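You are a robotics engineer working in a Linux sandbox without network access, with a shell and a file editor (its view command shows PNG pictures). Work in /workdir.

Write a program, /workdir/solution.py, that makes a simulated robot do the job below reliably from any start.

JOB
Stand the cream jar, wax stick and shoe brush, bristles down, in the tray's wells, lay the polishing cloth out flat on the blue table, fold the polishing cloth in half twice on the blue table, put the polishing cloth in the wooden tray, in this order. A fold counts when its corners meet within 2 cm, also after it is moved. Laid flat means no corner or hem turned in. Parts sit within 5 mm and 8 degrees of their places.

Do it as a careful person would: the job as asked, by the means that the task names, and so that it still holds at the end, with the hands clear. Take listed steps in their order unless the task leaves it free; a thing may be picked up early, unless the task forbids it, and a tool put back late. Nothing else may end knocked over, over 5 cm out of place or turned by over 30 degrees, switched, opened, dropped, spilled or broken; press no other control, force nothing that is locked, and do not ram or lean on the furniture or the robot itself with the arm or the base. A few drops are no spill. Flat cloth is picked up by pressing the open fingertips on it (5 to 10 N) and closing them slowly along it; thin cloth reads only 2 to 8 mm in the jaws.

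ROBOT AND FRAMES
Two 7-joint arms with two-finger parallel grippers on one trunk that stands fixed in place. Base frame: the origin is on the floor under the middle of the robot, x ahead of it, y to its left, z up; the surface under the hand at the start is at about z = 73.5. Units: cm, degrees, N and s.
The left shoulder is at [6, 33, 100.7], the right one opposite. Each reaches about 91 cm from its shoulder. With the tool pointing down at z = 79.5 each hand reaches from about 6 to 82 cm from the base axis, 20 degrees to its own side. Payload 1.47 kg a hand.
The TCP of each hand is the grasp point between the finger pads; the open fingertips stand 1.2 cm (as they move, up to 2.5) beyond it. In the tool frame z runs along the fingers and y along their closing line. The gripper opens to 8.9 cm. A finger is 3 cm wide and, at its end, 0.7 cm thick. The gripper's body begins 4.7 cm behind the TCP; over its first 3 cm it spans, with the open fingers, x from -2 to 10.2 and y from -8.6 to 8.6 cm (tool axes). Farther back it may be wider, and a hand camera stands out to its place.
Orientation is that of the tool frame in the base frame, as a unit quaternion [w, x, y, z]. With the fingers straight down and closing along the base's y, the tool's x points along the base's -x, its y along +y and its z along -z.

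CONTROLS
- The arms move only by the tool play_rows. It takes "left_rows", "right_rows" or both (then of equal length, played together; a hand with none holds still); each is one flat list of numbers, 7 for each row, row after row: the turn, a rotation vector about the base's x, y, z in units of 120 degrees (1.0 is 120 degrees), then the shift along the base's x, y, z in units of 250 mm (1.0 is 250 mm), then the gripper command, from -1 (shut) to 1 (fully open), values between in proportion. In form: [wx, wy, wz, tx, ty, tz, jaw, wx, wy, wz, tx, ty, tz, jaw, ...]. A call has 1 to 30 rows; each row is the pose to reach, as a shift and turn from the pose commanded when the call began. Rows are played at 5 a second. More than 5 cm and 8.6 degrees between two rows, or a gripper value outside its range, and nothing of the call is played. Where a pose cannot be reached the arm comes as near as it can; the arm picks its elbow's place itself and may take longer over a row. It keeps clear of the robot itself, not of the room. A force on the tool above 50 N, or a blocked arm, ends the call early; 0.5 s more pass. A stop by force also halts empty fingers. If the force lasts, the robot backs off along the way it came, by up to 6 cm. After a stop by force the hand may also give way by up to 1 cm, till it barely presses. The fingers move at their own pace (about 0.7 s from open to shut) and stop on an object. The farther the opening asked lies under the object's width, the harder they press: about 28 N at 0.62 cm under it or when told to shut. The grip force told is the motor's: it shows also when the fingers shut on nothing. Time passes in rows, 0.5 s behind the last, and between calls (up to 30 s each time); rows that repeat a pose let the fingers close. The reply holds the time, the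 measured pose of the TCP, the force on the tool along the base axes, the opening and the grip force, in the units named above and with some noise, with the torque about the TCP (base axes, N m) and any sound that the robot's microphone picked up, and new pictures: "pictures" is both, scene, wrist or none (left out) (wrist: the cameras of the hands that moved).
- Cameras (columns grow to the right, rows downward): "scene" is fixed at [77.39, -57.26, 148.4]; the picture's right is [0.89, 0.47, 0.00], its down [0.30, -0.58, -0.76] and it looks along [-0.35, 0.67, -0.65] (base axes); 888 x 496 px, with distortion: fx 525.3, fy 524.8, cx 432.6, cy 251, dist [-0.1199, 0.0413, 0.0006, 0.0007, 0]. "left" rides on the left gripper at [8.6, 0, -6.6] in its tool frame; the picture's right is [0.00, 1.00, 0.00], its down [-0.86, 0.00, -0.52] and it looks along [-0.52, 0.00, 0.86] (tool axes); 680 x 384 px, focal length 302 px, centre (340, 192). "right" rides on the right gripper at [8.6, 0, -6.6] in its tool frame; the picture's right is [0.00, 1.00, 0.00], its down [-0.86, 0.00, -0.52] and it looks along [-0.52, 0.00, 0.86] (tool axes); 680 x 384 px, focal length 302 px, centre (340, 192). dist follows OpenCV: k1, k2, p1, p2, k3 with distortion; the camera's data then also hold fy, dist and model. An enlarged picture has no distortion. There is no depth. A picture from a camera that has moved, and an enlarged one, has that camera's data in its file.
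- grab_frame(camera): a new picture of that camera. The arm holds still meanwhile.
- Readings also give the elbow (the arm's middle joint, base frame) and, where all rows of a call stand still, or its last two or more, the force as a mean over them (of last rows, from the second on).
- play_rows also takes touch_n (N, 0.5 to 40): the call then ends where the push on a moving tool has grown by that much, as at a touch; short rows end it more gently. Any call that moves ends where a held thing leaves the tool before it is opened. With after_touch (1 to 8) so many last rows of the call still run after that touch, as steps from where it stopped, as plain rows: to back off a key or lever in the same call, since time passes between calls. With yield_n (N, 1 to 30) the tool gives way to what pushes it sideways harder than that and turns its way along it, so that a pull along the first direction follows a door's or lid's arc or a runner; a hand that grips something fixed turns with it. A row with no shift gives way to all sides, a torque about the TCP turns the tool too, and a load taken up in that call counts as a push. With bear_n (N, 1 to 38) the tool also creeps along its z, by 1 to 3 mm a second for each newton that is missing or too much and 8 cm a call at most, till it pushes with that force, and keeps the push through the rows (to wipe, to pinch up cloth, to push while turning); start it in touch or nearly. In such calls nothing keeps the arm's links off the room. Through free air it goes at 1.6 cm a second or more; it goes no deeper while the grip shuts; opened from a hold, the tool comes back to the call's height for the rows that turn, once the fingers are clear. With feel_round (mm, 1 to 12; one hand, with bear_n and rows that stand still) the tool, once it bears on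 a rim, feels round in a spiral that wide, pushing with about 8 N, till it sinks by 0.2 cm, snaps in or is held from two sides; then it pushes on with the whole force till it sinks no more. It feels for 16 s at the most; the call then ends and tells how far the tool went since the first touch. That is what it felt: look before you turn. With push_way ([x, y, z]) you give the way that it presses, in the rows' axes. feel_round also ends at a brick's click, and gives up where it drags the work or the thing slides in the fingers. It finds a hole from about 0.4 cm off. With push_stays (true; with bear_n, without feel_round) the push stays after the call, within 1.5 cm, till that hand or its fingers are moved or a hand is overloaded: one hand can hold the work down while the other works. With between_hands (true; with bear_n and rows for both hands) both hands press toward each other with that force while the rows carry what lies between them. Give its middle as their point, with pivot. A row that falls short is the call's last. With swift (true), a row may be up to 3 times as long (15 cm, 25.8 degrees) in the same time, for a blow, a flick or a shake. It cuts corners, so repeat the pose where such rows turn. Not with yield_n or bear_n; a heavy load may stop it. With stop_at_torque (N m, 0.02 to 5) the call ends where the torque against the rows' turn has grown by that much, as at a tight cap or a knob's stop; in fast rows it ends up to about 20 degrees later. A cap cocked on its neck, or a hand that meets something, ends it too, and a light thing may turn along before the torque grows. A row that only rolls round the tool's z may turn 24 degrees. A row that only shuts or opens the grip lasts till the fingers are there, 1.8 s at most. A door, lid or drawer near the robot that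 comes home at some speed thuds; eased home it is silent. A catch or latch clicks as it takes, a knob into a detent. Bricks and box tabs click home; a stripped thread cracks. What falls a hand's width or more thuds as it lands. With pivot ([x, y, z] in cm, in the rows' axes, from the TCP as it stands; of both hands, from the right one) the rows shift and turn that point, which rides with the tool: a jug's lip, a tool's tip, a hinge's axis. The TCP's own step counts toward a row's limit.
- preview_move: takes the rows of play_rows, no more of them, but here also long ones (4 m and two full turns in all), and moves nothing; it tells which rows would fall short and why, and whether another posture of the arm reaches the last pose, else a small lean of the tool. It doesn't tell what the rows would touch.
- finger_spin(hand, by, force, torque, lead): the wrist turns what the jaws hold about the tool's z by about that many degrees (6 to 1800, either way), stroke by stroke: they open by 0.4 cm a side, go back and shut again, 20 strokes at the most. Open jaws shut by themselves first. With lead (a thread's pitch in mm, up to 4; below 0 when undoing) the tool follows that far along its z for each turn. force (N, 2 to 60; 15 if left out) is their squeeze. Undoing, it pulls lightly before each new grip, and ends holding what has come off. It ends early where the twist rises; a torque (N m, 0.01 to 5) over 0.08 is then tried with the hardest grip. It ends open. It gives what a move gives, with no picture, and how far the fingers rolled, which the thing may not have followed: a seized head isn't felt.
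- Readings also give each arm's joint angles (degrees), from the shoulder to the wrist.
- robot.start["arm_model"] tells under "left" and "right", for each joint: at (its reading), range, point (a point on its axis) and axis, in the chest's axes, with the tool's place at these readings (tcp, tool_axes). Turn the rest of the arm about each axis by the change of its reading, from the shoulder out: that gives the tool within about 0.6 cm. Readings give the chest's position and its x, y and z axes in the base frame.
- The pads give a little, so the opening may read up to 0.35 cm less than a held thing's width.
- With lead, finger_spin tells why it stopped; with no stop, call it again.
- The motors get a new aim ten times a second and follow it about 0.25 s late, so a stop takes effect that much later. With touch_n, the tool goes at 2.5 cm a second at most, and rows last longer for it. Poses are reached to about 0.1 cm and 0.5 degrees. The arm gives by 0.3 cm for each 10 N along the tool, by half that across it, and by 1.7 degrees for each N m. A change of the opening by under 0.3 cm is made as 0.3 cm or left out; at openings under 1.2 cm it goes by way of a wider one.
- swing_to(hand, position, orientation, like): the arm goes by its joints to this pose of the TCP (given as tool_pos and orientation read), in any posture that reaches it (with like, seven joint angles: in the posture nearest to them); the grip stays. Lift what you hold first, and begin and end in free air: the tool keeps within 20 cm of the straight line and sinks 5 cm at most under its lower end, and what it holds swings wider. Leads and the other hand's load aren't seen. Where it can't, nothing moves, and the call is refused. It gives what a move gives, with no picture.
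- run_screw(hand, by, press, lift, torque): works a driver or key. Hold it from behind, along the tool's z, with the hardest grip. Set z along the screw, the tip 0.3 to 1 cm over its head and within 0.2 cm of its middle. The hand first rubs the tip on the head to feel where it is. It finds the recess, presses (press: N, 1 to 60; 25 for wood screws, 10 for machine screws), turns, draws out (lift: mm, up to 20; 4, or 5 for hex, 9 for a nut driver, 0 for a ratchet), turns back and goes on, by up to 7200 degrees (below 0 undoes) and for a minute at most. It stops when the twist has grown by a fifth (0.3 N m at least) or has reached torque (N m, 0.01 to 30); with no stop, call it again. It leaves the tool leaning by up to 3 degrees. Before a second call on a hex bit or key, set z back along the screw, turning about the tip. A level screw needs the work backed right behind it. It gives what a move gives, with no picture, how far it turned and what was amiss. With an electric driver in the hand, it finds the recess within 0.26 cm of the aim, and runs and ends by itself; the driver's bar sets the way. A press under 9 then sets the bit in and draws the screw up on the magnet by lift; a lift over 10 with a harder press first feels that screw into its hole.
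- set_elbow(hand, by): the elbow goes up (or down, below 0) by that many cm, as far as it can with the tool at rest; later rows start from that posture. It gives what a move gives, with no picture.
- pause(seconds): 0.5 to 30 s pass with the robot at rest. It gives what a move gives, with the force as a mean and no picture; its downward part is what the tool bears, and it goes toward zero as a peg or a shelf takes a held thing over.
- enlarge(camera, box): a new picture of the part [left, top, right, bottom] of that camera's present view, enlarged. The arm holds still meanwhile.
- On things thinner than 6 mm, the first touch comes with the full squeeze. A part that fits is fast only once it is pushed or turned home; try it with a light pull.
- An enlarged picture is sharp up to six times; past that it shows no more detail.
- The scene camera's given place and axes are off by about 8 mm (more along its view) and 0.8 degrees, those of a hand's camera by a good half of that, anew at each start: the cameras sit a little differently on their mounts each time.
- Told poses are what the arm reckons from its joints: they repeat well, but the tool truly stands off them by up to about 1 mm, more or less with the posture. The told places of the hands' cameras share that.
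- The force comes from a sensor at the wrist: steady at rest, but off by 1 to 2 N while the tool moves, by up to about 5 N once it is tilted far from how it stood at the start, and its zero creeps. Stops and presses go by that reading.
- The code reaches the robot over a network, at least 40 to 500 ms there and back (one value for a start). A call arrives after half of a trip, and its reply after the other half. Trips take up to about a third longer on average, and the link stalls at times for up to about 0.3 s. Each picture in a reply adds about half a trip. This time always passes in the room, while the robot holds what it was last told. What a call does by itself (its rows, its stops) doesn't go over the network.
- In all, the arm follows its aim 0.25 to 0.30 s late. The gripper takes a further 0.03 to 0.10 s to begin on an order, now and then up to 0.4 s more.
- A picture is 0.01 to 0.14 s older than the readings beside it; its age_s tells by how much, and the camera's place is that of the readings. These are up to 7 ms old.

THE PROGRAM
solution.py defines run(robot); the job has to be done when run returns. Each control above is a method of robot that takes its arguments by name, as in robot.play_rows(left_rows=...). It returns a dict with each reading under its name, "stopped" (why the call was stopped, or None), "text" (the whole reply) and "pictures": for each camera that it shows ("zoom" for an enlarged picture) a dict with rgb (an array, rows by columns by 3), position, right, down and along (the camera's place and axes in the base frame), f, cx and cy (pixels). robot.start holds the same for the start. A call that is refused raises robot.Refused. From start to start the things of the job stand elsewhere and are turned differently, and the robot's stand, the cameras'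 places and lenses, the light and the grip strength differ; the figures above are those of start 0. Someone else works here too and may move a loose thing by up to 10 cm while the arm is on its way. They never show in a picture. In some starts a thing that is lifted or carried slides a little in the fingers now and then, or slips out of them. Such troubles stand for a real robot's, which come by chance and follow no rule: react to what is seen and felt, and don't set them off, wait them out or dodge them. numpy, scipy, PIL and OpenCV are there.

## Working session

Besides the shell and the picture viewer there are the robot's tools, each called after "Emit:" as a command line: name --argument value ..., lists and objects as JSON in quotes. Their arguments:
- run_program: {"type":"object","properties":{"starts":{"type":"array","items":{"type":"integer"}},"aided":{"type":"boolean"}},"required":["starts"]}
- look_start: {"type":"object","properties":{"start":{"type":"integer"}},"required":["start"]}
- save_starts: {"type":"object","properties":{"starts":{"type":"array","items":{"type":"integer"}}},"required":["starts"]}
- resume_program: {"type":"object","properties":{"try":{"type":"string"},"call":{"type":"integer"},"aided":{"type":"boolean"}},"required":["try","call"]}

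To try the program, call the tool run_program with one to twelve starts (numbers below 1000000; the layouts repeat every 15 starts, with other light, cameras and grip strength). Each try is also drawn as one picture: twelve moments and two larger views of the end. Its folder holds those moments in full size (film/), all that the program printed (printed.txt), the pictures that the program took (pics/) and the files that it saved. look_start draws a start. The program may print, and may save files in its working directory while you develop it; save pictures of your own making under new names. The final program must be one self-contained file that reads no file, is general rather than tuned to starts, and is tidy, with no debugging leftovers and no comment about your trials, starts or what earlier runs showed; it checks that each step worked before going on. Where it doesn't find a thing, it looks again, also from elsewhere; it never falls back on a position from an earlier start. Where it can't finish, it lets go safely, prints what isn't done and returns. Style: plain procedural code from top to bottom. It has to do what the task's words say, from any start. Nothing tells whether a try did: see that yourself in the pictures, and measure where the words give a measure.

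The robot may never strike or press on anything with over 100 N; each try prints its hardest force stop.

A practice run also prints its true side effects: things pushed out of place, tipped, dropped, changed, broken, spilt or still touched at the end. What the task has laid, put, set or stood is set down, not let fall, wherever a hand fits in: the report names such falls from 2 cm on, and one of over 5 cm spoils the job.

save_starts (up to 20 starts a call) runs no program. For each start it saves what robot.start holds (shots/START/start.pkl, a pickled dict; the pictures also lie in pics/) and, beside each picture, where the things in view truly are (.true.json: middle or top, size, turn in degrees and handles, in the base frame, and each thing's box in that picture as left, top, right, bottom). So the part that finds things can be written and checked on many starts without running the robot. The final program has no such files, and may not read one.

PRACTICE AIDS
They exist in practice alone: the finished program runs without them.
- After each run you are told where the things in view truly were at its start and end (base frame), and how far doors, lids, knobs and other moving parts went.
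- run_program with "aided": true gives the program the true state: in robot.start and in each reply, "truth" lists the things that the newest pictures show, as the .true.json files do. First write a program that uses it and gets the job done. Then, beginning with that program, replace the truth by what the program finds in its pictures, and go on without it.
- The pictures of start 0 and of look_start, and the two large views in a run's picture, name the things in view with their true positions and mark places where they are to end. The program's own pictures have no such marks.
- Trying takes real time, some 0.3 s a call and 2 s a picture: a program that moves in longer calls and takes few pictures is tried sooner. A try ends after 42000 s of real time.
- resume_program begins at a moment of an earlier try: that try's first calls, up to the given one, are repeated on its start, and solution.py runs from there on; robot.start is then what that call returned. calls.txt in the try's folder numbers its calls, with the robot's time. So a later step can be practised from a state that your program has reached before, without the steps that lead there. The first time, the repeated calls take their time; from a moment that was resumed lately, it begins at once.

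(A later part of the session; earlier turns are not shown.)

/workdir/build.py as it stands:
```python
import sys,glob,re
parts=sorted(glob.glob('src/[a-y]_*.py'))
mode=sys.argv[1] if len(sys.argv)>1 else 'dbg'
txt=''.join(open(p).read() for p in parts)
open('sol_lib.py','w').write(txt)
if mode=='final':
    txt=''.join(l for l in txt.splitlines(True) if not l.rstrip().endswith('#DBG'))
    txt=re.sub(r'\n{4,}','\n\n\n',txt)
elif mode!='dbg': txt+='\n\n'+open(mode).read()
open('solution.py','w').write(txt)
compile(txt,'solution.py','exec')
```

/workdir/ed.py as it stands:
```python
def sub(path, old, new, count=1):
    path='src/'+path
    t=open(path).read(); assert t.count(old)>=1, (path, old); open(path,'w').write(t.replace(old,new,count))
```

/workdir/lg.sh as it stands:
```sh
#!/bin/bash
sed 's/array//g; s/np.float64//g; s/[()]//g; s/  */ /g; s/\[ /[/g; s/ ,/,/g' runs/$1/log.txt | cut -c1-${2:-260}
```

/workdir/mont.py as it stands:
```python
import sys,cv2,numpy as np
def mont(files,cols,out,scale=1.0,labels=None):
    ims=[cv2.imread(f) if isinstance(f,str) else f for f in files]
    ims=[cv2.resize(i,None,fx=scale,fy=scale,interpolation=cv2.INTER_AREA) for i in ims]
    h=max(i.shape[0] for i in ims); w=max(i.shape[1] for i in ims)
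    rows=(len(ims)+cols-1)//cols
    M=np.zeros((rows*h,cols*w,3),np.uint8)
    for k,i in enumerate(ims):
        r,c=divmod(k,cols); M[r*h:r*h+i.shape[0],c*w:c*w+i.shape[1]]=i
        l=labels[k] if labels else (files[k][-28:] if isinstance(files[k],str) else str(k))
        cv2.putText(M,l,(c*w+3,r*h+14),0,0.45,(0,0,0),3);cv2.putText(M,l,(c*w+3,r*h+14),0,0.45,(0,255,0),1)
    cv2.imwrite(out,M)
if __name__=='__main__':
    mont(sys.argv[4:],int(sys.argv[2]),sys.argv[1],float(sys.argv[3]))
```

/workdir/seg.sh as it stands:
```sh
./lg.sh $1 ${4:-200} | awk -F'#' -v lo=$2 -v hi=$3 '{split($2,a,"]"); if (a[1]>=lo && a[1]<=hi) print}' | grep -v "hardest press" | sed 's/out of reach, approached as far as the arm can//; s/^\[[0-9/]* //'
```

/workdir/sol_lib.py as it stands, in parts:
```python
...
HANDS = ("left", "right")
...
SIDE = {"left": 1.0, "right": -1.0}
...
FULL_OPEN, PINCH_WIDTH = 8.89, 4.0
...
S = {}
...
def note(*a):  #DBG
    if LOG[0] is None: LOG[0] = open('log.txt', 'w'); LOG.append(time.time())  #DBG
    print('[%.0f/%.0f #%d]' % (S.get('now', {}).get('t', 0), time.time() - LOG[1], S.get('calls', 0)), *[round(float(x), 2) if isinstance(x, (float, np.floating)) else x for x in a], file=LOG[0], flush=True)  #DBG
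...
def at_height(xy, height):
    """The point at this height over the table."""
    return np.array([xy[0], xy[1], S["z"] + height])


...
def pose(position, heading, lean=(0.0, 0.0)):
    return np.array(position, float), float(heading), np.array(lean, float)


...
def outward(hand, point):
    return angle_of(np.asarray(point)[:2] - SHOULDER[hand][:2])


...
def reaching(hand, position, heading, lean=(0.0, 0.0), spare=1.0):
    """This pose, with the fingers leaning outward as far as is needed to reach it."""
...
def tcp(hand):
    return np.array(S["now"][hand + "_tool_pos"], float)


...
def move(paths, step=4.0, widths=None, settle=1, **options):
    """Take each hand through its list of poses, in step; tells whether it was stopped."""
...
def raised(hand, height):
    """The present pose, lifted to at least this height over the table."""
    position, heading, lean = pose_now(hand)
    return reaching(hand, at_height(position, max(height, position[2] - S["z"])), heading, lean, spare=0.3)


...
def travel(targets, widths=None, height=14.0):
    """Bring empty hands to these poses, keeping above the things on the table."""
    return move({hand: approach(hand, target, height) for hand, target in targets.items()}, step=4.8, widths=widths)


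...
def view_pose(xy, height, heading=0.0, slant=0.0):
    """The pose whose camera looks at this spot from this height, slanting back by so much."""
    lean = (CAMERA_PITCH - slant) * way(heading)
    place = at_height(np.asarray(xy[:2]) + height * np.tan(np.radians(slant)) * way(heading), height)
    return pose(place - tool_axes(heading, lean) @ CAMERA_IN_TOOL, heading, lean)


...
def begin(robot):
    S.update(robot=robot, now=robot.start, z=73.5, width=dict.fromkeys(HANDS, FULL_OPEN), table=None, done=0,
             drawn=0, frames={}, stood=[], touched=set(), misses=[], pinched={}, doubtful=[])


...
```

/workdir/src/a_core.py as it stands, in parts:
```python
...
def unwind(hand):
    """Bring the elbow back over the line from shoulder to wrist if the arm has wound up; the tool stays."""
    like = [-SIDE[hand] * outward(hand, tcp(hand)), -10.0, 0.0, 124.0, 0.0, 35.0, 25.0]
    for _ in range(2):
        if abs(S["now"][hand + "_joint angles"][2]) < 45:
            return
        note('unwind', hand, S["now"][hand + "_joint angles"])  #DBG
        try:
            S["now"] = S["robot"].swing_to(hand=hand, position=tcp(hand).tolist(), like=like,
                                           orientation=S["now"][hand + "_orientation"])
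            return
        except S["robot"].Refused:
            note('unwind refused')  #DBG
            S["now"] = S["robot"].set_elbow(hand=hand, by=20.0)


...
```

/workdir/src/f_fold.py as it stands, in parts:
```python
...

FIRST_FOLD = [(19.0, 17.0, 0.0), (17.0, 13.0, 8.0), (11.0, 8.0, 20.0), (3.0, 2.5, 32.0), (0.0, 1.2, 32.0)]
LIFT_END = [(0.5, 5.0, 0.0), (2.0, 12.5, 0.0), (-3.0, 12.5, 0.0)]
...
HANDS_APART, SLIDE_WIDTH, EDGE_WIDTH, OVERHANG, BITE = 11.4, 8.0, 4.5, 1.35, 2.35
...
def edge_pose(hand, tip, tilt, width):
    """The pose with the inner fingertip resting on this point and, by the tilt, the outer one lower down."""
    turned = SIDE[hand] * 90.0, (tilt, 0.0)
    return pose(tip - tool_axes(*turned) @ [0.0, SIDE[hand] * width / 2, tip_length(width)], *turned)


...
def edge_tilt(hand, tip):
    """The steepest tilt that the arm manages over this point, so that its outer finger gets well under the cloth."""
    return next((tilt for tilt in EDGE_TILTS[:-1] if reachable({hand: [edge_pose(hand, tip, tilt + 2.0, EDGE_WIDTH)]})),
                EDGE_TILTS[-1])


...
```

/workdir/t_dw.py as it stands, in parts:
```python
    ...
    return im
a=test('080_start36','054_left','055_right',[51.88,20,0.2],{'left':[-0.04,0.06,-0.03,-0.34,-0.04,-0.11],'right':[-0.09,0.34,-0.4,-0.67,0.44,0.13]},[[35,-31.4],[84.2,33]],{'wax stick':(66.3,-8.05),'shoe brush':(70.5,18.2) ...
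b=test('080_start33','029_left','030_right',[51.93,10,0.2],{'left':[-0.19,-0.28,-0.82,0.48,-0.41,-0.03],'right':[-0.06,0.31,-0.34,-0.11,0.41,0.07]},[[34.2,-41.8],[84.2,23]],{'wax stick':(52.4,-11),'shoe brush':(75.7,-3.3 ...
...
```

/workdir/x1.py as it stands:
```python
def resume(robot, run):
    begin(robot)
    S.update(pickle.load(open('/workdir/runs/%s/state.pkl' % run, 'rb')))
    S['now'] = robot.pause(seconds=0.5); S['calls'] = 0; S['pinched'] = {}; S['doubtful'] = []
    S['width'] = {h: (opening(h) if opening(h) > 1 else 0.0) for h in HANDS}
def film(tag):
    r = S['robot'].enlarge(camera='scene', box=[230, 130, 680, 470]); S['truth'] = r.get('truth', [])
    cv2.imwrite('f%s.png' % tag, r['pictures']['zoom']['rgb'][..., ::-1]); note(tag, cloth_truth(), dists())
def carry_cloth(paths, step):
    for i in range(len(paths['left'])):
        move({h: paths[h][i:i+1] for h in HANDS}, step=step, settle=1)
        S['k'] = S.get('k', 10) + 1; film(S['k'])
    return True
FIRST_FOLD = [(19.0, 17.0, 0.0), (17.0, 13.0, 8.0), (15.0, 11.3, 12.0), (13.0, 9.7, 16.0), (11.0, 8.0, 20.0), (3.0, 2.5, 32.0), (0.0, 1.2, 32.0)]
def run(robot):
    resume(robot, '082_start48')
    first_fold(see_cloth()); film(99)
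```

```bash
cd /workdir; ./lg.sh 083_start48 200 | grep -v "flat?" ; cat > vf.py <<'E'
import sys,glob,cv2
from mont import mont
F=sorted(glob.glob('runs/%s/f[0-9]*.png'%sys.argv[1]))
mont([cv2.imread(f) for f in F],int(sys.argv[2]),'tmp/a.png',float(sys.argv[3]),[f[-6:-4] for f in F])
E
python3 vf.py 083_start48 4 0.55
```

```text
[468/0 #3] LOOK [[67.6, -5.4, 73.6], [38.5, -6.5, 74.4], [38.8, -35.4, 73.6], [68.0, -35.0, 73.6]], 0.99, 74.4
[473/4 #5] bare 0.0
[481/17 #8] touched [0., -0.07, 0.17], 0.1 [0.07, 0.01, 0.23], 0.7
[486/34 #9] closed 0.24, 23.5, 4.9 0.24, 23.4, 4.9
[487/41 #10] lifted 'left', 0.24, 23.8 'right', 0.24, 23.7
[489/50 #11] 11 [[67.8, -10.2, 73.6], [38.6, -11.6, 74.4], [38.7, -30.7, 73.6], [68.0, -30.2, 73.6]], 0.67, 81.9 'DIST', [29.2, 19.1, 29.3, 20.0, 35.6, 34.8]
[492/62 #12] 12 [[68.1, -18.5, 77.2], [38.9, -20.4, 77.5], [38.6, -21.0, 77.3], [67.5, -22.5, 77.2]], 0.1, 91.9 'DIST', [29.3, 0.7, 28.9, 4.0, 29.6, 28.7]
[495/76 #13] 13 [[62.1, -37.1, 77.1], [35.7, -24.8, 77.5], [35.1, -25.2, 77.3], [59.8, -40.4, 77.3]], 0.11, 91.9 'DIST', [29.1, 0.7, 29.0, 4.0, 29.5, 28.7]
[498/87 #14] 14 [[62.5, -35.9, 73.6], [36.4, -23.8, 73.6], [34.8, -25.1, 73.7], [60.7, -38.6, 73.6]], 0.15, 87.9 'DIST', [28.8, 2.1, 29.2, 3.2, 29.7, 28.5]
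[500/98 #15] 15 [[62.4, -36.1, 73.6], [36.7, -23.8, 73.6], [34.7, -25.4, 73.6], [60.7, -38.6, 73.6]], 0.23, 86.2 'DIST', [28.5, 2.6, 29.2, 3.0, 29.7, 28.2]
[502/107 #16] 16 [[62.7, -35.9, 73.6], [36.9, -23.8, 73.6], [34.7, -25.4, 73.6], [60.7, -38.5, 73.6]], 0.29, 84.5 'DIST', [28.5, 2.7, 29.1, 3.3, 29.9, 28.0]
[503/116 #17] 17 [[62.8, -35.1, 73.6], [37.8, -24.9, 73.6], [34.6, -25.7, 73.6], [60.3, -38.8, 73.6]], 0.34, 82.8 'DIST', [27.0, 3.3, 28.8, 4.5, 29.7, 26.4]
[506/132 #18] 18 [[64.2, -32.7, 73.6], [38.7, -22.5, 73.6], [36.1, -23.2, 73.6], [62.6, -35.2, 73.7]], 0.48, 77.2 'DIST', [27.5, 2.7, 29.1, 3.0, 29.7, 27.1]
[508/144 #19] 19 [[65.3, -30.4, 73.6], [39.7, -20.0, 73.6], [37.2, -20.7, 73.6], [63.8, -32.8, 73.6]], 0.5, 75.9 'DIST', [27.6, 2.6, 29.2, 2.8, 29.7, 27.3]
[515/157 #22] 99 [[65.3, -30.4, 73.6], [39.7, -20.0, 73.6], [37.2, -20.7, 73.6], [63.8, -32.9, 73.6]], 0.51, 74.9 'DIST', [27.6, 2.6, 29.3, 2.9, 29.7, 27.3]
```

View /workdir/tmp/a.png

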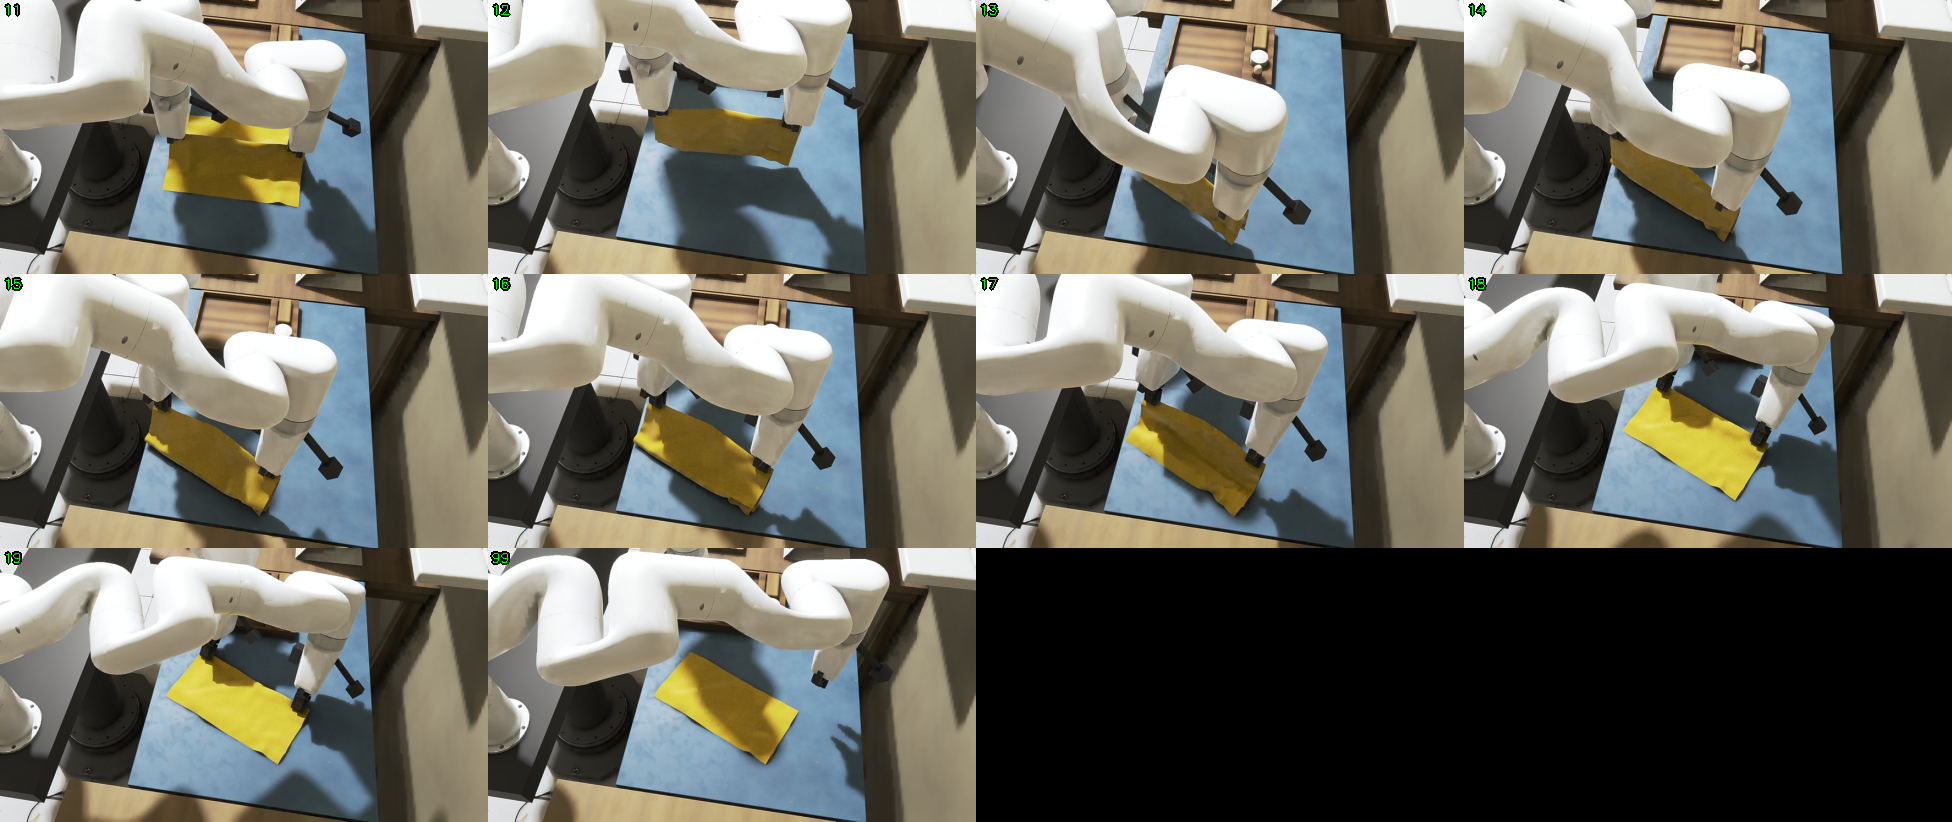

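```bash
cd /workdir && sed -i 's/^FIRST_FOLD = .*/FIRST_FOLD = [(20.0, 17.0, 0.0), (20.0, 14.0, 0.0), (16.0, 13.0, 8.0), (12.0, 12.0, 14.0), (8.5, 10.0, 20.0), (5.5, 7.0, 26.0), (2.0, 2.5, 32.0), (0.0, 1.2, 32.0)]/' x1.py && python3 build.py x1.py
```

```text
(no output)
```

Emit:
resume_program --try "082_start48" --call 212 --aided true

```text
start 48: the program ran to its end; ended at 518 s after 36 calls; force stops 0; side effects: none; picture: runs/084_start48/film.png
truly, at the start (base frame, cm): shoe brush middle [75.7, -3.3, 75.2], turned -40.0 degrees; cream jar middle [71.9, -20.2, 75.5], turned 167.0 degrees; wax stick middle [52.4, -11.0, 76.4], turned 103.0 degrees; polishing cloth middle [67.2, -18.1, 75.4], its own corners [[65.7, -7.0, 73.6], [68.6, -16.3, 73.6], [76.6, -29.5, 74.0], [58.5, -17.2, 73.7]], 29% lying open; blue table top [59.0, -9.5, 73.5], turned 0.0 degrees; wooden tray top [48.5, 10.0, 74.1], turned -90.0 degrees; top plate middle [37.2, 49.5, 75.8], turned -90.0 degrees; die base middle [46.5, 49.5, 78.6], turned -90.0 degrees; guide plate middle [29.0, 49.5, 75.3], turned -90.0 degrees; medium punch middle [37.6, 34.0, 76.5], turned -90.0 degrees; large punch middle [42.0, 34.0, 76.5], turned -90.0 degrees; medium punch middle [46.4, 34.0, 76.5], turned -90.0 degrees; medium punch middle [33.2, 34.0, 76.5], turned -90.0 degrees; small punch middle [50.8, 34.0, 76.5], turned -90.0 degrees; cutting pad middle [56.5, 49.5, 73.9], turned -90.0 degrees; small punch middle [39.8, 30.0, 76.5], turned -90.0 degrees
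truly, at the end (base frame, cm): shoe brush middle [61.8, 14.6, 75.8], turned -90.0 degrees; cream jar middle [61.8, 7.0, 76.1], turned -105.0 degrees; wax stick middle [61.7, 2.1, 77.0], turned 14.0 degrees; polishing cloth middle [53.5, -20.6, 73.7], its own corners [[64.1, -33.1, 73.6], [37.2, -20.3, 73.6], [37.0, -20.6, 73.9], [63.7, -33.1, 73.7]], 52% lying open; blue table top [59.0, -9.5, 73.5], turned 0.0 degrees; wooden tray middle [52.0, 10.0, 74.8], turned -90.0 degrees; third strap end middle [67.0, -48.7, 82.2], turned to 125.0 degrees (shut 0.0, open 125.0); second strap end middle [64.5, -48.3, 82.2], turned to 125.0 degrees (shut 0.0, open 125.0); small punch middle [44.2, 30.0, 76.5], turned -90.0 degrees; first strap end middle [62.2, -48.3, 82.2], turned to 125.0 degrees (shut 0.0, open 125.0); medium punch middle [48.6, 30.0, 76.5], turned -90.0 degrees; fourth strap end middle [68.9, -51.2, 82.2], turned to 125.0 degrees (shut 0.0, open 125.0); ninth strap end middle [58.6, -48.8, 82.3], turned to 125.0 degrees (shut 0.0, open 125.0); punch rack middle [42.0, 32.0, 74.6], turned -90.0 degrees; large punch middle [42.0, 34.0, 76.5], turned -90.0 degrees; medium punch middle [46.4, 34.0, 76.5], turned -90.0 degrees
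truly, parts that move: ninth strap end turns from 0 (shut) to 125 (open) degrees: 125 at the start, 125 to 125 on the way, 125 at the end; first strap end turns from 0 (shut) to 125 (open) degrees: 125 at the start, 125 to 125 on the way, 125 at the end; second strap end turns from 0 (shut) to 125 (open) degrees: 125 at the start, 125 to 125 on the way, 125 at the end; eighth strap end turns from 0 (shut) to 125 (open) degrees: 125 at the start, 125 to 125 on the way, 125 at the end; third strap end turns from 0 (shut) to 125 (open) degrees: 125 at the start, 125 to 125 on the way, 125 at the end; seventh strap end turns from 0 (shut) to 125 (open) degrees: 125 at the start, 125 to 125 on the way, 125 at the end; fourth strap end turns from 0 (shut) to 125 (open) degrees: 125 at the start, 125 to 125 on the way, 125 at the end; sixth strap end turns from 0 (shut) to 125 (open) degrees: 125 at the start, 125 to 125 on the way, 125 at the end
```

```bash
cd /workdir; ./lg.sh 084_start48 200 | grep  "DIST\|!!"
```

```text
[490/64 #11] 11 [[67.8, -10.2, 73.6], [38.6, -11.4, 74.4], [38.7, -30.7, 73.6], [68.0, -30.3, 73.6]], 0.67, 81.9 'DIST', [29.2, 19.3, 29.3, 20.1, 35.6, 35.0]
[492/79 #12] 12 [[68.1, -18.5, 77.2], [38.9, -20.4, 77.5], [38.6, -21.0, 77.3], [67.6, -22.1, 77.2]], 0.09, 91.9 'DIST', [29.3, 0.7, 29.0, 3.6, 29.6, 28.8]
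[496/101 #13] 13 [[61.6, -38.2, 77.2], [35.0, -26.2, 77.5], [34.3, -26.5, 77.3], [59.4, -41.3, 77.3]], 0.1, 91.9 'DIST', [29.2, 0.8, 29.1, 3.8, 29.7, 28.7]
[498/115 #14] 14 [[61.8, -37.9, 74.1], [35.1, -26.2, 74.4], [34.5, -26.5, 74.2], [59.5, -41.1, 74.2]], 0.11, 88.8 'DIST', [29.2, 0.7, 29.0, 3.9, 29.6, 28.6]
[500/128 #15] 15 [[62.2, -37.2, 73.6], [36.1, -24.0, 73.6], [35.3, -24.6, 73.6], [60.9, -38.6, 73.6]], 0.16, 88.0 'DIST', [29.2, 1.0, 29.2, 1.9, 29.7, 28.8]
[502/142 #16] 16 [[62.9, -35.6, 73.6], [36.4, -22.5, 73.6], [35.4, -24.2, 73.6], [62.1, -36.3, 73.6]], 0.23, 86.8 'DIST', [29.6, 2.0, 29.3, 1.1, 29.8, 29.2]
[504/158 #17] 17 [[63.1, -35.0, 73.6], [36.8, -21.5, 73.6], [35.9, -23.0, 73.6], [62.3, -35.5, 73.6]], 0.31, 84.8 'DIST', [29.6, 1.7, 29.2, 0.9, 29.7, 29.1]
[507/174 #18] 18 [[63.1, -35.0, 73.6], [36.8, -21.5, 73.6], [36.0, -22.9, 73.6], [62.5, -35.3, 73.6]], 0.41, 81.8 'DIST', [29.6, 1.6, 29.3, 0.7, 29.7, 29.2]
[509/188 #19] 19 [[63.5, -34.4, 73.6], [36.8, -21.5, 73.6], [36.5, -22.3, 73.8], [63.1, -34.6, 73.6]], 0.49, 77.2 'DIST', [29.7, 0.9, 29.3, 0.4, 29.6, 29.4]
[511/200 #20] 20 [[64.1, -33.1, 73.6], [37.2, -20.3, 73.6], [37.0, -20.6, 73.9], [63.8, -33.1, 73.7]], 0.5, 75.9 'DIST', [29.8, 0.5, 29.6, 0.3, 29.8, 29.5]
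[518/215 #23] 99 [[64.1, -33.1, 73.6], [37.2, -20.3, 73.6], [37.0, -20.6, 73.9], [63.7, -33.1, 73.7]], 0.52, 74.4 'DIST', [29.8, 0.5, 29.5, 0.4, 29.8, 29.4]
```

```bash
cd /workdir && for r in 45 46 47 48 49 51 53 54 55 57 66; do ./lg.sh 082_start$r 300 | grep " arms " | sed "s/^\[[0-9/]* /$r /; s/'left': //; s/'right': //; s/\.[0-9]//g"; done; grep -c "unwind" runs/082_*/log.txt | tr '\n' ' '; grep -c "unwind refused" runs/082_*/log.txt | tr '\n' ' '; echo; cat runs/082_*/log.txt | grep '!!' | sed 's/.*!! //; s/[0-9.]\+/N/g' | cut -c1-150 | sort | uniq -c | sort -rn | head -20; ./seg.sh 082_start66 220 245 150 | grep -v "LOOK"
```

```text
45 #765] arms {32, 32} [131, 38, -54, 153, 39, -2, 134], [-41, 14, 1211] [-51, -33, 117, 165, 5, -13, 157], [-1, -159, 1231]
45 #813] arms {32, 32} [131, 37, -56, 155, 31, -2, 140], [-39, 159, 122] [-49, -33, 112, 165, -5, -12, 165], [-29, -168, 1238]
46 #217] arms {32, 32} [130, 37, -55, 154, 33, -2, 139], [-3, 141, 1229] [-40, -46, 122, 152, 99, 6, 82], [-89, -14, 1181]
46 #265] arms {32, 32} [131, 37, -55, 154, 38, -2, 134], [-49, 14, 1221] [-48, -34, 113, 166, -3, -12, 165], [-2, -16, 123]
47 #327] arms {32, 32} [129, 38, -53, 153, 41, -3, 132], [-31, 141, 1211] [-41, -48, 122, 151, 104, 6, 77], [-83, -141, 118]
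47 #362] arms {32, 32} [130, 35, -63, 156, -2, -3, 168], [-21, 158, 123] [-48, -35, 108, 165, -18, -13, 176], [-29, -151, 1239]
48 #237] arms {32, 19} [127, 40, -56, 144, 13, 5, 157], [-3, 132, 1211] [-55, -14, 90, 168, -38, -5, 165], [61, -239, 1291]
48 #285] arms {32, 19} [128, 39, -57, 145, 10, 4, 159], [-39, 13, 121] [-54, -14, 90, 168, -39, -5, 167], [6, -232, 129]
49 #349] arms {32, 32} [129, 35, -59, 156, 11, -4, 156], [-2, 152, 1221] [-40, -47, 122, 152, 101, 6, 81], [-9, -142, 1189]
49 #384] arms {32, 32} [130, 35, -61, 155, 4, -2, 162], [-3, 15, 1231] [-49, -34, 110, 166, -10, -13, 169], [-19, -16, 123]
51 #599] arms {32, 32} [130, 36, -57, 155, 22, -3, 148], [-3, 151, 1229] [-49, -35, 111, 165, -11, -12, 170], [-2, -15, 1231]
51 #647] arms {32, 32} [130, 36, -56, 155, 30, -3, 141], [-3, 15, 1229] [-48, -35, 108, 165, -17, -12, 175], [-21, -161, 123]
51 #676] arms {32, 32} [130, 37, -55, 153, 34, -2, 138], [-32, 14, 122] [-49, -34, 112, 165, -5, -12, 165], [-21, -162, 1239]
51 #705] arms {32, 32} [131, 37, -56, 154, 35, -2, 137], [-49, 14, 1217] [-49, -35, 109, 165, -16, -12, 174], [-2, -159, 1239]
51 #840] arms {32, 32} [129, 37, -56, 154, 25, -3, 145], [-39, 141, 1222] [-52, -33, 116, 165, 4, -13, 156], [-1, -152, 123]
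51 #870] arms {32, 32} [129, 37, -54, 154, 35, -3, 137], [-3, 14, 1221] [-50, -35, 111, 165, -9, -12, 168], [-21, -151, 1231]
51 #918] arms {32, 32} [131, 37, -57, 154, 30, -2, 141], [-48, 148, 122] [-48, -35, 109, 165, -14, -12, 172], [-28, -159, 1231]
51 #947] arms {32, 32} [130, 37, -56, 153, 34, -2, 137], [-39, 14, 1221] [-49, -34, 110, 165, -13, -12, 171], [-21, -159, 1239]
53 #197] arms {32, 32} [130, 38, -54, 153, 40, -3, 134], [-49, 149, 1218] [-39, -48, 121, 152, 100, 8, 81], [-9, -141, 1189]
53 #245] arms {32, 32} [131, 37, -56, 154, 35, -2, 137], [-4, 152, 1222] [-48, -34, 110, 166, -9, -12, 168], [-2, -16, 1231]
54 #227] arms {32, 32} [130, 38, -55, 153, 32, -2, 140], [-39, 14, 121] [-40, -48, 121, 152, 103, 7, 78], [-92, -14, 1181]
54 #275] arms {32, 32} [132, 38, -56, 153, 40, -1, 134], [-4, 141, 1212] [-48, -34, 112, 165, -5, -12, 166], [-28, -169, 123]
55 #210] arms {32, 32} [129, 37, -56, 154, 29, -3, 141], [-3, 14, 122] [-21, -81, 111, 155, 103, 41, 94], [-199, -17, 103]
55 #748] arms {32, 32} [130, 37, -55, 154, 32, -3, 140], [-31, 148, 122] [-41, -47, 121, 152, 102, 7, 78], [-8, -14, 118]
55 #796] arms {32, 32} [130, 37, -56, 153, 33, -1, 138], [-3, 14, 122] [-49, -33, 112, 166, -5, -12, 165], [-11, -169, 124]
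57 #247] arms {32, 32} [130, 37, -56, 154, 28, -3, 143], [-3, 141, 1229] [-51, -32, 117, 165, 7, -12, 155], [-11, -162, 1242]
57 #295] arms {32, 32} [131, 37, -57, 155, 28, -2, 142], [-3, 151, 1229] [-50, -32, 117, 165, 10, -11, 153], [-12, -161, 124]
66 #204] arms {32, 32} [130, 37, -55, 154, 31, -3, 140], [-31, 14, 122] [-50, -33, 114, 165, 0, -12, 161], [-1, -158, 1233]
66 #252] arms {32, 32} [131, 37, -56, 154, 33, -2, 139], [-4, 149, 122] [-21, -80, 110, 155, 104, 41, 93], [-19, -171, 1032]
66 #307] arms {32, 32} [131, 37, -56, 154, 33, -2, 139], [-41, 149, 1229] [-48, -35, 107, 165, -18, -12, 176], [-21, -161, 1239]
runs/082_start45/log.txt:9 runs/082_start46/log.txt:6 runs/082_start47/log.txt:6 runs/082_start48/log.txt:3 runs/082_start49/log.txt:7 runs/082_start51/log.txt:21 runs/082_start53/log.txt:7 runs/082_start54/log.txt:8 runs/082_start55/log.txt:10 runs/082_start57/log.txt:7 runs/082_start66/log.txt:10 runs/082_start68/log.txt:2 runs/082_start45/log.txt:0 runs/082_start46/log.txt:0 runs/082_start47/log.txt:0 runs/082_start48/log.txt:0 runs/082_start49/log.txt:0 runs/082_start51/log.txt:0 runs/082_start53/log.txt:0 runs/082_start54/log.txt:0 runs/082_start55/log.txt:0 runs/082_start57/log.txt:0 runs/082_start66/log.txt:0 runs/082_start68/log.txt:0 
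     26 right hand out of reach, approached as far as the arm can: row N (row N: the arm would meet the robot's body; short by N cm and N degrees)
      3 stopped in row N (left hand): the held thing left the tool; the commanded pose is now the measured one
      1 left hand out of reach, approached as far as the arm can: row N (row N: the arm would meet the other arm; short by N cm and N degrees)
      1 left hand out of reach, approached as far as the arm can: row N (row N: the arm is stretched; short by N cm and N degrees)
#221] folded? 1 15.11 15.5 225.56 'DIST', [0.3, 0.2, 0.4, 0.4, 0.4, 0.3]
#221] folded? 2 15.11 15.5 225.56 'DIST', [0.3, 0.2, 0.4, 0.4, 0.4, 0.3]
#221] ends None None
#224] bare 0.0
#226] touched [0.02, 0.03, 0.41], 1.4
#228] slid [2. -0.8 5.9] None 177.91
#232] folded? 2 15.11 15.58 224.55 'DIST', [0.3, 0.5, 0.4, 0.6, 0.6, 0.4]
#232] at edge? [31.84 -2.72] [47.41 -2.97] -0.9 34.09 -10.7
#235] bare 0.0
#235] edge 32.46 30 30
#235] edge 32.32 30 30
#235] ends {'left': [32.46, 2.98], 'right': [32.32, -8.42]} 0.35
#238] bare 0.0
#240] touched [0.02, 0.03, 0.42], 1.9
#241] slid [-1.2 0. 4.4] 0.35 0.9
#245] folded? 2 15.1 15.5 226.0 'DIST', [0.3, 0.4, 0.4, 0.5, 0.6, 0.4]
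#245] at edge? [32.09 -2.84] [47.59 -2.87] -0.13 34.09 -10.7
```

```bash
cd /workdir && ./seg.sh 082_start55 200 237 170 | grep -v -E "LOOK|edge |bare"
```

```text
#203] folded? 1 15.04 30.52 438.71 'DIST', [1.0, 29.0, 0.3, 29.2, 29.5, 28.7]
#203] at edge? [31.98 -2.81] [62.5 -3.35] -1.0 34.02 -10.91
#206] ends {'left': [32.66, 2.89], 'right': [32.58, -8.51]} 0.05
#210] touched [0.02, -0.02, 0.2 ], 0.9 [0.04, 0.03, 0.22], 2.4
#210] arms {'left': 32.0, 'right': 32.0} [129.9, 37.3, -56.0, 154.7, 29.7, -3.1, 141.7], [-3.5, 14.8, 122.2] [-21.1, -81.3, 111.4, 155.5, 103.9, 41.1, 94.0], [-1
#211] !! right hand : row 7 row 7: the arm would meet the robot's body; short by 0.4 cm and 6.0 degrees
#211] closed 1.64, [-0.8, 0.1, 4.6], 0.8 1.76, [-0.7, 0., 3.3], 1.3
#212] lifted 0.27, [-0.3, -0.6, -0.3], 19.8 0.27, [-0.6, 0.3, 0.3], 13.6
#215] flap left 0.0
#216] flap right 0.01
#217] !! right hand : row 1 row 1: the arm would meet the robot's body; short by 1.1 cm and 6.0 degrees
#218] !! right hand : row 1 row 1: the arm would meet the robot's body; short by 1.1 cm and 6.0 degrees
#219] !! right hand : row 1 row 1: the arm would meet the robot's body; short by 1.1 cm and 6.0 degrees
#220] !! right hand : row 1 row 1: the arm would meet the robot's body; short by 1.0 cm and 6.0 degrees
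#220] put down 'left', 'right' ['left', 'right']
#222] !! right hand : row 2 row 2: the arm would meet the robot's body; short by 1.1 cm and 0.0 degrees
#223] !! right hand : row 1 row 1: the arm would meet the robot's body; short by 4.7 cm and 0.0 degrees
#224] !! right hand : row 1 row 1: the arm would meet the robot's body; short by 4.1 cm and 0.0 degrees
#225] !! right hand : row 1 row 1: the arm would meet the robot's body; short by 4.1 cm and 0.0 degrees
#232] !! right hand : row 1 row 1: the arm would meet the robot's body; short by 2.3 cm and 0.0 degrees
#233] !! right hand : row 1 row 1: the arm would meet the robot's body; short by 4.0 cm and 7.0 degrees
#234] !! right hand : row 1 row 1: the arm would meet the robot's body; short by 3.1 cm and 8.0 degrees
#235] !! right hand : row 1 row 1: the arm would meet the robot's body; short by 3.1 cm and 8.0 degrees
#235] unwind left [54.4, 53.3, -46.1, 67.2, 37.0, 66.1, 62.0]
#235] unwind right [-25.9, -115.4, 84.8, 156.0, 96.0, 89.7, 90.6]
#237] folded? 1 13.85 30.7 288.84 'DIST', [3.8, 20.2, 4.3, 26.9, 23.9, 23.2]
#237] folded? 2 13.85 30.7 288.84 'DIST', [3.8, 20.2, 4.3, 26.9, 23.9, 23.2]
#237] ROUND
```

```bash
cd /workdir && python3 - <<'E'
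from ed import sub
sub('f_fold.py','''FIRST_FOLD = [(19.0, 17.0, 0.0), (17.0, 13.0, 8.0), (11.0, 8.0, 20.0), (3.0, 2.5, 32.0), (0.0, 1.2, 32.0)]''',
'''FIRST_FOLD = [(21.5, 17.0, 0.0), (21.5, 13.8, 0.0), (11.5, 11.8, 14.0), (8.0, 9.8, 20.0), (5.0, 6.8, 26.0),
              (2.0, 2.5, 32.0), (0.0, 1.2, 32.0)]''')
E
cp x1.py x_fold1.py; cat > x1.py <<'E'
def J(h): return np.round(S['now'][h + '_joint angles']).astype(int).tolist()
def run(robot):
    begin(robot); S['mount'] = dict.fromkeys(HANDS, np.zeros(6))
    S.update(table=np.array([[34.2, -32], [84, 33]]), tray=np.array([52, 20, 0.]), edge=34.0)
    note([j['range'] for j in robot.start['arm_model']['right']['joints']] if 'joints' in robot.start['arm_model']['right'] else robot.start['arm_model']['right'])
    move({hand: [raised(hand, 30.0), pose(at_height((46.0, SIDE[hand] * 25.0), 33.0), 0.0)] for hand in HANDS}, step=4.8, settle=0)
    for ln, y in ((-11, -3), (-6, -3), (-21, -9.2)):
      for j3 in (-40, -15, 0, 15, 40):
        middle = np.array([57.0, ln])
        views = {hand: reaching(hand, *view_pose(middle + [-5.0, SIDE[hand] * 13.0], 40.0)) for hand in HANDS}
        move({hand: [raised(hand, 12.0), views[hand]] for hand in HANDS}, step=4.8, widths=dict.fromkeys(HANDS, FULL_OPEN), settle=0)
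        back = J('right')
        for hand in HANDS:
            like = [-SIDE[hand] * outward(hand, tcp(hand)) - j3, -10.0, j3, 124.0, 0.0, 35.0, 25.0]
            try: S['now'] = robot.swing_to(hand=hand, position=tcp(hand).tolist(), like=like, orientation=S["now"][hand + "_orientation"])
            except robot.Refused as e: note('refused', e)
        note('CASE', ln, j3, 'back', back, 'look', J('right'), J('left'))
        ys = {hand: y + SIDE[hand] * HANDS_APART / 2 for hand in HANDS}
        travel({hand: edge_pose(hand, at_height((S["edge"] + 2.5, v), 5.0), 0.0, EDGE_WIDTH) for hand, v in ys.items()}, dict.fromkeys(HANDS, EDGE_WIDTH), height=10.0)
        a = J('right'), J('left')
        tips = {hand: at_height((35.0, v), 1.0) for hand, v in ys.items()}
        tilts = {hand: edge_tilt(hand, tip) for hand, tip in tips.items()}
        move({hand: [edge_pose(hand, tips[hand], tilts[hand], EDGE_WIDTH)] for hand in HANDS}, step=1.0)
        b = J('right')
        move({hand: [edge_pose(hand, tips[hand] + [-4, 0, 12], 0, EDGE_WIDTH)] for hand in HANDS}, step=2.0)
        note('   hover', *a, 'tilted', tilts['right'], b, 'lifted', J('right'))
E
python3 build.py x1.py
```

```text
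(no output)
```

Emit:
run_program --starts '[0]' --aided true

```text
start 0: the program ran to its end; ended at 295 s after 126 calls; force stops 0; side effects: none; picture: runs/085_start0/film.png
truly, at the start (base frame, cm): shoe brush middle [71.0, 24.0, 75.2], turned -90.0 degrees; cream jar middle [75.2, 15.1, 75.5], turned -47.0 degrees; wax stick middle [76.1, 22.1, 76.4], turned -179.0 degrees; polishing cloth middle [77.2, -7.7, 75.4], its own corners [[71.5, 2.2, 73.6], [76.1, -6.4, 73.6], [88.1, -13.0, 70.6], [70.2, -8.4, 73.8]], 25% lying open; blue table top [59.0, 0.5, 73.5], turned 0.0 degrees; wooden tray top [48.5, 20.0, 74.1], turned -90.0 degrees; guide plate middle [29.0, 59.5, 75.3], turned -90.0 degrees; top plate middle [37.2, 59.5, 75.8], turned -90.0 degrees; rib rest middle [29.0, 59.5, 74.1], turned -90.0 degrees; die base middle [46.5, 59.5, 78.6], turned -90.0 degrees; medium punch middle [33.2, 44.0, 76.5], turned -90.0 degrees; medium punch middle [37.6, 44.0, 76.5], turned -90.0 degrees; large punch middle [42.0, 44.0, 76.5], turned -90.0 degrees; small punch middle [35.4, 40.0, 76.5], turned -90.0 degrees; medium punch middle [46.4, 44.0, 76.5], turned -90.0 degrees; small punch middle [39.8, 40.0, 76.5], turned -90.0 degrees
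truly, at the end (base frame, cm): shoe brush middle [71.0, 24.0, 75.2], turned -90.0 degrees; cream jar middle [75.2, 15.1, 75.5], turned -47.0 degrees; wax stick middle [76.1, 22.1, 76.4], turned -179.0 degrees; polishing cloth middle [77.2, -7.7, 75.4], its own corners [[71.5, 2.2, 73.6], [76.1, -6.4, 73.6], [88.1, -13.0, 70.6], [70.2, -8.4, 73.8]], 25% lying open; blue table top [59.0, 0.5, 73.5], turned 0.0 degrees; wooden tray top [48.5, 20.0, 74.1], turned -90.0 degrees; wooden tray middle [52.0, 20.0, 74.8], turned -90.0 degrees
truly, parts that move: eighth strap end turns from 0 (shut) to 125 (open) degrees: 125 at the start, 125 to 125 on the way, 125 at the end; seventh strap end turns from 0 (shut) to 125 (open) degrees: 125 at the start, 125 to 125 on the way, 125 at the end; sixth strap end turns from 0 (shut) to 125 (open) degrees: 125 at the start, 125 to 125 on the way, 125 at the end
```

```bash
cd /workdir; ./lg.sh 085_start0 220 | sed 's/^\[[0-9/]* #[0-9]*\]//; s/, /,/g'
```

```text
 {'at': [60.02,-22.59,-21.45,117.63,-8.16,83.56,-138.98],'range': [[-175.0,175.0],[-116.0,118.0],[-175.0,175.0],[-3.0,181.0],[-175.0,175.0],[-95.0,178.0],[-175.0,175.0]],'point': [[6.0,-33.0
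 CASE -11 -40 back [22,-30,-7,145,-19,36,27] look [24,-30,-8,145,-20,36,28] [58,-8,-14,123,-32,45,62]
 hover [19,-1,22,148,1,33,130] [56,6,-9,140,2,35,136] tilted 32.0 [-50,-30,122,165,33,-11,135] lifted [2,-28,44,150,24,53,118]
 CASE -11 -15 back [7,-30,7,146,-6,34,18] look [24,-30,-9,145,-21,36,29] [28,-8,15,123,-27,44,59]
 hover [20,-1,21,148,1,33,130] [28,6,19,140,-4,35,140] tilted 32.0 [-51,-30,123,165,32,-11,135] lifted [2,-28,44,150,24,53,118]
 CASE -11 0 back [6,-30,8,146,-6,34,18] look [24,-30,-9,145,-21,36,30] [8,-9,33,123,-23,43,56]
 hover [20,-2,21,149,1,33,130] [9,7,38,140,-8,35,142] tilted 32.0 [-51,-30,123,165,33,-12,135] lifted [2,-28,44,150,24,53,117]
 CASE -11 15 back [6,-31,8,146,-6,34,18] look [17,-30,-2,146,-15,35,25] [-3,-11,44,124,-19,41,53]
 hover [10,-1,31,148,1,33,130] [-3,9,50,140,-12,36,146] tilted 32.0 [-50,-31,121,165,28,-11,140] lifted [5,-27,42,150,22,53,119]
 CASE -11 40 back [8,-30,6,146,-8,35,20] look [-16,-34,29,145,16,36,2] [-23,-16,61,124,-9,40,46]
 !! stopped in row 1 right hand: the arm was blocked arm near the robot's body; the commanded pose is now the measured one
 hover [-46,-24,89,146,38,41,102] [-61,-17,109,139,27,38,117] tilted 32.0 [-57,-29,133,160,61,-13,111] lifted [-50,-31,121,165,28,-11,139]
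 CASE -6 -40 back [23,-27,-1,142,-20,37,35] look [36,-27,-13,142,-28,39,42] [58,-15,-19,129,-35,44,59]
 hover [33,-2,8,149,0,33,130] [56,6,-9,140,2,35,135] tilted 32.0 [-51,-30,123,164,34,-11,134] lifted [2,-28,44,150,24,53,118]
 CASE -6 -15 back [6,-27,15,143,-7,35,26] look [20,-26,2,142,-18,37,34] [26,-14,11,130,-24,41,52]
 hover [14,-1,27,148,1,33,130] [25,6,22,140,-4,35,140] tilted 32.0 [-50,-31,122,165,31,-11,137] lifted [3,-28,43,150,24,53,117]
 CASE -6 0 back [6,-27,15,142,-7,35,26] look [20,-26,2,142,-18,37,34] [13,-15,23,130,-20,40,49]
 hover [14,-2,27,149,1,32,130] [13,7,34,140,-7,35,142] tilted 32.0 [-50,-30,121,165,31,-11,136] lifted [2,-29,44,150,25,53,117]
 CASE -6 15 back [5,-28,16,143,-7,35,26] look [20,-27,2,143,-18,36,34] [0,-17,35,131,-13,38,44]
 hover [14,-1,27,148,1,33,129] [-4,9,50,140,-11,35,146] tilted 32.0 [-50,-30,122,165,32,-11,136] lifted [3,-28,43,150,24,53,118]
 CASE -6 40 back [6,-27,14,143,-8,35,26] look [-3,-29,24,143,1,35,20] [-17,-22,50,130,-1,38,35]
 hover [-24,-3,65,148,5,33,127] [-60,-19,108,139,29,39,116] tilted 32.0 [-47,-33,109,166,-6,-11,165] lifted [11,-25,36,151,18,52,123]
 CASE -21 -40 back [14,-34,-15,147,-14,35,9] look [16,-34,-17,147,-16,35,10] [102,11,-54,107,-20,48,61]
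 preview right hand would fall short: row 1 row 1: the arm would meet the robot's body; short by 2.4 cm and 14.0 degrees; another posture of the arm reaches t
 preview right hand would fall short: row 1 row 1: the arm would meet the robot's body; short by 1.5 cm and 7.0 degrees; another posture of the arm reaches th
 hover [9,-9,24,156,7,32,118] [101,20,-49,129,23,40,125] tilted 19.0 [-48,-13,80,168,-49,-3,173] lifted [33,-30,6,158,4,52,125]
 CASE -21 -15 back [34,-38,-32,146,-33,40,23] look [12,-34,-13,148,-12,34,8] [96,10,-48,106,-22,49,62]
 preview right hand would fall short: row 1 row 1: the arm would meet the robot's body; short by 2.7 cm and 14.0 degrees; another posture of the arm reaches t
 preview right hand would fall short: row 1 row 1: the arm would meet the robot's body; short by 2.0 cm and 10.0 degrees; another posture of the arm reaches t
 hover [4,-9,30,156,8,32,117] [96,18,-44,129,19,39,128] tilted 19.0 [-46,-12,78,168,-47,-2,172] lifted [33,-31,6,159,4,52,125]
 CASE -21 0 back [34,-39,-32,146,-34,40,24] look [9,-33,-10,148,-9,34,5] [46,7,5,106,-32,52,68]
 preview right hand would fall short: row 1 row 1: the arm would meet the robot's body; short by 2.9 cm and 16.0 degrees; another posture of the arm reaches t
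 preview right hand would fall short: row 1 row 1: the arm would meet the robot's body; short by 2.1 cm and 11.0 degrees; another posture of the arm reaches t
 hover [-1,-10,35,156,10,33,115] [47,13,5,129,-2,38,144] tilted 19.0 [-47,-13,80,168,-45,-3,170] lifted [33,-31,6,159,4,52,126]
 CASE -21 15 back [34,-38,-32,146,-33,40,23] look [4,-33,-5,148,-4,34,2] [47,7,5,106,-32,51,69]
 preview right hand would fall short: row 1 row 1: the arm would meet the robot's body; short by 3.0 cm and 17.0 degrees; another posture of the arm reaches t
 preview right hand would fall short: row 1 row 1: the arm would meet the robot's body; short by 1.5 cm and 7.0 degrees; another posture of the arm reaches th
 hover [-7,-10,42,156,13,33,113] [48,13,5,130,-2,37,144] tilted 19.0 [-46,-13,80,169,-43,-3,168] lifted [32,-31,6,159,4,52,125]
 CASE -21 40 back [34,-38,-32,146,-33,39,23] look [-7,-33,5,148,6,33,-6] [48,7,4,106,-32,52,68]
 preview right hand would fall short: row 1 row 1: the arm would meet the robot's body; short by 2.5 cm and 14.0 degrees; another posture of the arm reaches t
 preview right hand would fall short: row 1 row 1: the arm would meet the robot's body; short by 1.5 cm and 7.0 degrees; another posture of the arm reaches th
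 hover [-23,-14,58,155,21,35,107] [48,13,4,129,-2,38,144] tilted 19.0 [-46,-12,79,168,-48,-2,173] lifted [33,-31,6,159,4,52,125]
```

```bash
cd /workdir && python3 - <<'E'
from ed import sub
sub('a_core.py','''        if abs(S["now"][hand + "_joint angles"][2]) < 45:''','''        if -45 < S["now"][hand + "_joint angles"][2] < {"left": 40, "right": 12}[hand]:''')
E
cat > f2.py <<'E'
import sys,re,glob,ast,numpy as np
np.set_printoptions(precision=1,suppress=True,linewidth=220)
def corners(b):
    m=re.search(r'\[\[.*?\]\]',b); return np.array(ast.literal_eval(m[0])) if m else None
for pat in sys.argv[1:]:
  for run in sorted(glob.glob('runs/%s_start*'%pat),key=lambda r:int(r.split('start')[1])):
    look=None;st=0
    for l in open(run+'/log.txt'):
        l=re.sub(r'array|np.float64|[()]','',l); b=l.split('] ',1)[1].strip() if '] ' in l else ''
        n=re.search(r'#(\d+)',l)
        if b.startswith('lifted') and "'" not in b: g='/'.join(re.findall(r'(\d\.\d+), \[',b))
        if b.startswith('far end'): st=1; strip=look; far=corners(b); est=[float(v) for v in b.split()[2:4]]
        elif b.startswith('snap carried') and st==1: car=corners(b); st=2
        elif b.startswith('LOOK'):
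            look=corners(b)
            if st==2 and look is not None and strip is not None:
                o=np.argsort(strip[:,0]); nr=o[:2][np.argsort(look[o[:2],2])]; fr=o[2:][np.argsort(strip[o[2:],2])]
                ref=look[fr[1]]
                d=max(np.linalg.norm(look[i]-look[j]) for i in range(4) for j in range(4))
                print(run[5:8],run.split('start')[1],n[0],g,'D%.1f'%d,'| p1',(look[fr[0]]-ref),'p3',(look[nr[0]]-ref),'p4',(look[nr[1]]-ref),'| held p3',(car[nr[0]]-car[fr[1]])[:2] if car is not None else '','p4',(car[nr[1]]-car[fr[1]])[:2] if car is not None else '','| strip p4-p3',(strip[nr[1]]-strip[nr[0]])[:2],'p2-est',(ref[:2]-est))
            st=0
E
python3 f2.py 082
```

```text
082 45 #782 0.29/0.31 D1.5 | p1 [ 0.3  0.2 -0.5] p3 [0.3 0.4 0. ] p4 [-0.3  0.6  0.8] | held p3 [-1.3  0.2] p4 [-1.3  0.3] | strip p4-p3 [0.  0.2] p2-est [-0.5 -7.3]
082 46 #234 0.32/0.32 D1.1 | p1 [ 0.5  0.1 -0.1] p3 [ 0.1 -0.2  0.2] p4 [-0.5  0.1  0.4] | held p3 [-1.5 -0.1] p4 [-1.5  0.3] | strip p4-p3 [0.3 0.4] p2-est [-0.5 -7.2]
082 47 #344 0.24/0.24 D1.8 | p1 [-0.7 -0.3  0. ] p3 [ 0.  -0.3  0.8] p4 [-1.6 -0.3  0.8] | held p3 [-2.  -0.3] p4 [-2.4  0. ] | strip p4-p3 [0.4 0. ] p2-est [-0.1 -7. ]
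082 48 #254 0.29/0.24 D2.9 | p1 [0.  2.9 0. ] p3 [0.6 0.5 0.4] p4 [-1.   1.3  1.4] | held p3 [-1.5  0. ] p4 [-2.4  2.1] | strip p4-p3 [1.9 1.6] p2-est [ 0.9 -6.8]
082 49 #366 0.24/0.27 D1.8 | p1 [ 0.9  0.4 -0.3] p3 [0.8 0.1 0.1] p4 [-0.6  0.2  0.7] | held p3 [-1.2  0.4] p4 [-1.6  0.4] | strip p4-p3 [ 0.7 -0.3] p2-est [-0.9 -7.6]
082 51 #616 0.25/0.28 D6.8 | p1 [-3.7  5.7  0. ] p3 [0.  0.3 0.2] p4 [-0.5  0.4  0.7] | held p3 [-1.6 -0.2] p4 [-1.8  0. ] | strip p4-p3 [-0.8 -0.1] p2-est [-0.4 -7.6]
082 51 #887 0.25/0.28 D2.5 | p1 [0.1 1.2 0. ] p3 [-0.6 -0.2  0.3] p4 [-1.9 -0.2  0.7] | held p3 [-2.4 -0.5] p4 [-2.7 -0.3] | strip p4-p3 [0.4 0.1] p2-est [ 0.8 -7.1]
082 53 #214 0.29/0.23 D0.5 | p1 [-0.2  0.1 -0.2] p3 [0.1 0.  0.1] p4 [-0.3  0.   0.3] | held p3 [-1.6  0. ] p4 [-1.6  0. ] | strip p4-p3 [-0.1  0.1] p2-est [-0.5 -7.4]
082 54 #244 0.32/0.29 D1.1 | p1 [-0.4 -0.2 -0.2] p3 [-0.3 -0.3  0. ] p4 [-0.9 -0.3  0.6] | held p3 [-1.9 -0.5] p4 [-2.  -0.3] | strip p4-p3 [-0.6  0.1] p2-est [ 0.1 -7. ]
082 55 #765 0.27/0.31 D1.1 | p1 [-0.3  0.2 -0.4] p3 [-0.2  0.2  0.1] p4 [-0.6  0.1  0.7] | held p3 [-1.5 -0.1] p4 [-1.7 -0.3] | strip p4-p3 [-0.5 -0.3] p2-est [-0.2 -7.5]
082 57 #264 0.27/0.27 D1.7 | p1 [ 0.7  0.2 -0.4] p3 [ 0.7 -0.2  0.3] p4 [-0.8  0.4  0.3] | held p3 [-1.2  0.2] p4 [-1.7  0.5] | strip p4-p3 [0.6 0.4] p2-est [-0.8 -7.8]
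082 66 #221 0.29/0.29 D0.4 | p1 [-0.3 -0.2 -0.1] p3 [-0.1 -0.2  0.1] p4 [-0.3  0.   0.3] | held p3 [-1.6 -0.3] p4 [-1.8 -0.2] | strip p4-p3 [-0.6  0. ] p2-est [ 0.7 -6.8]
```

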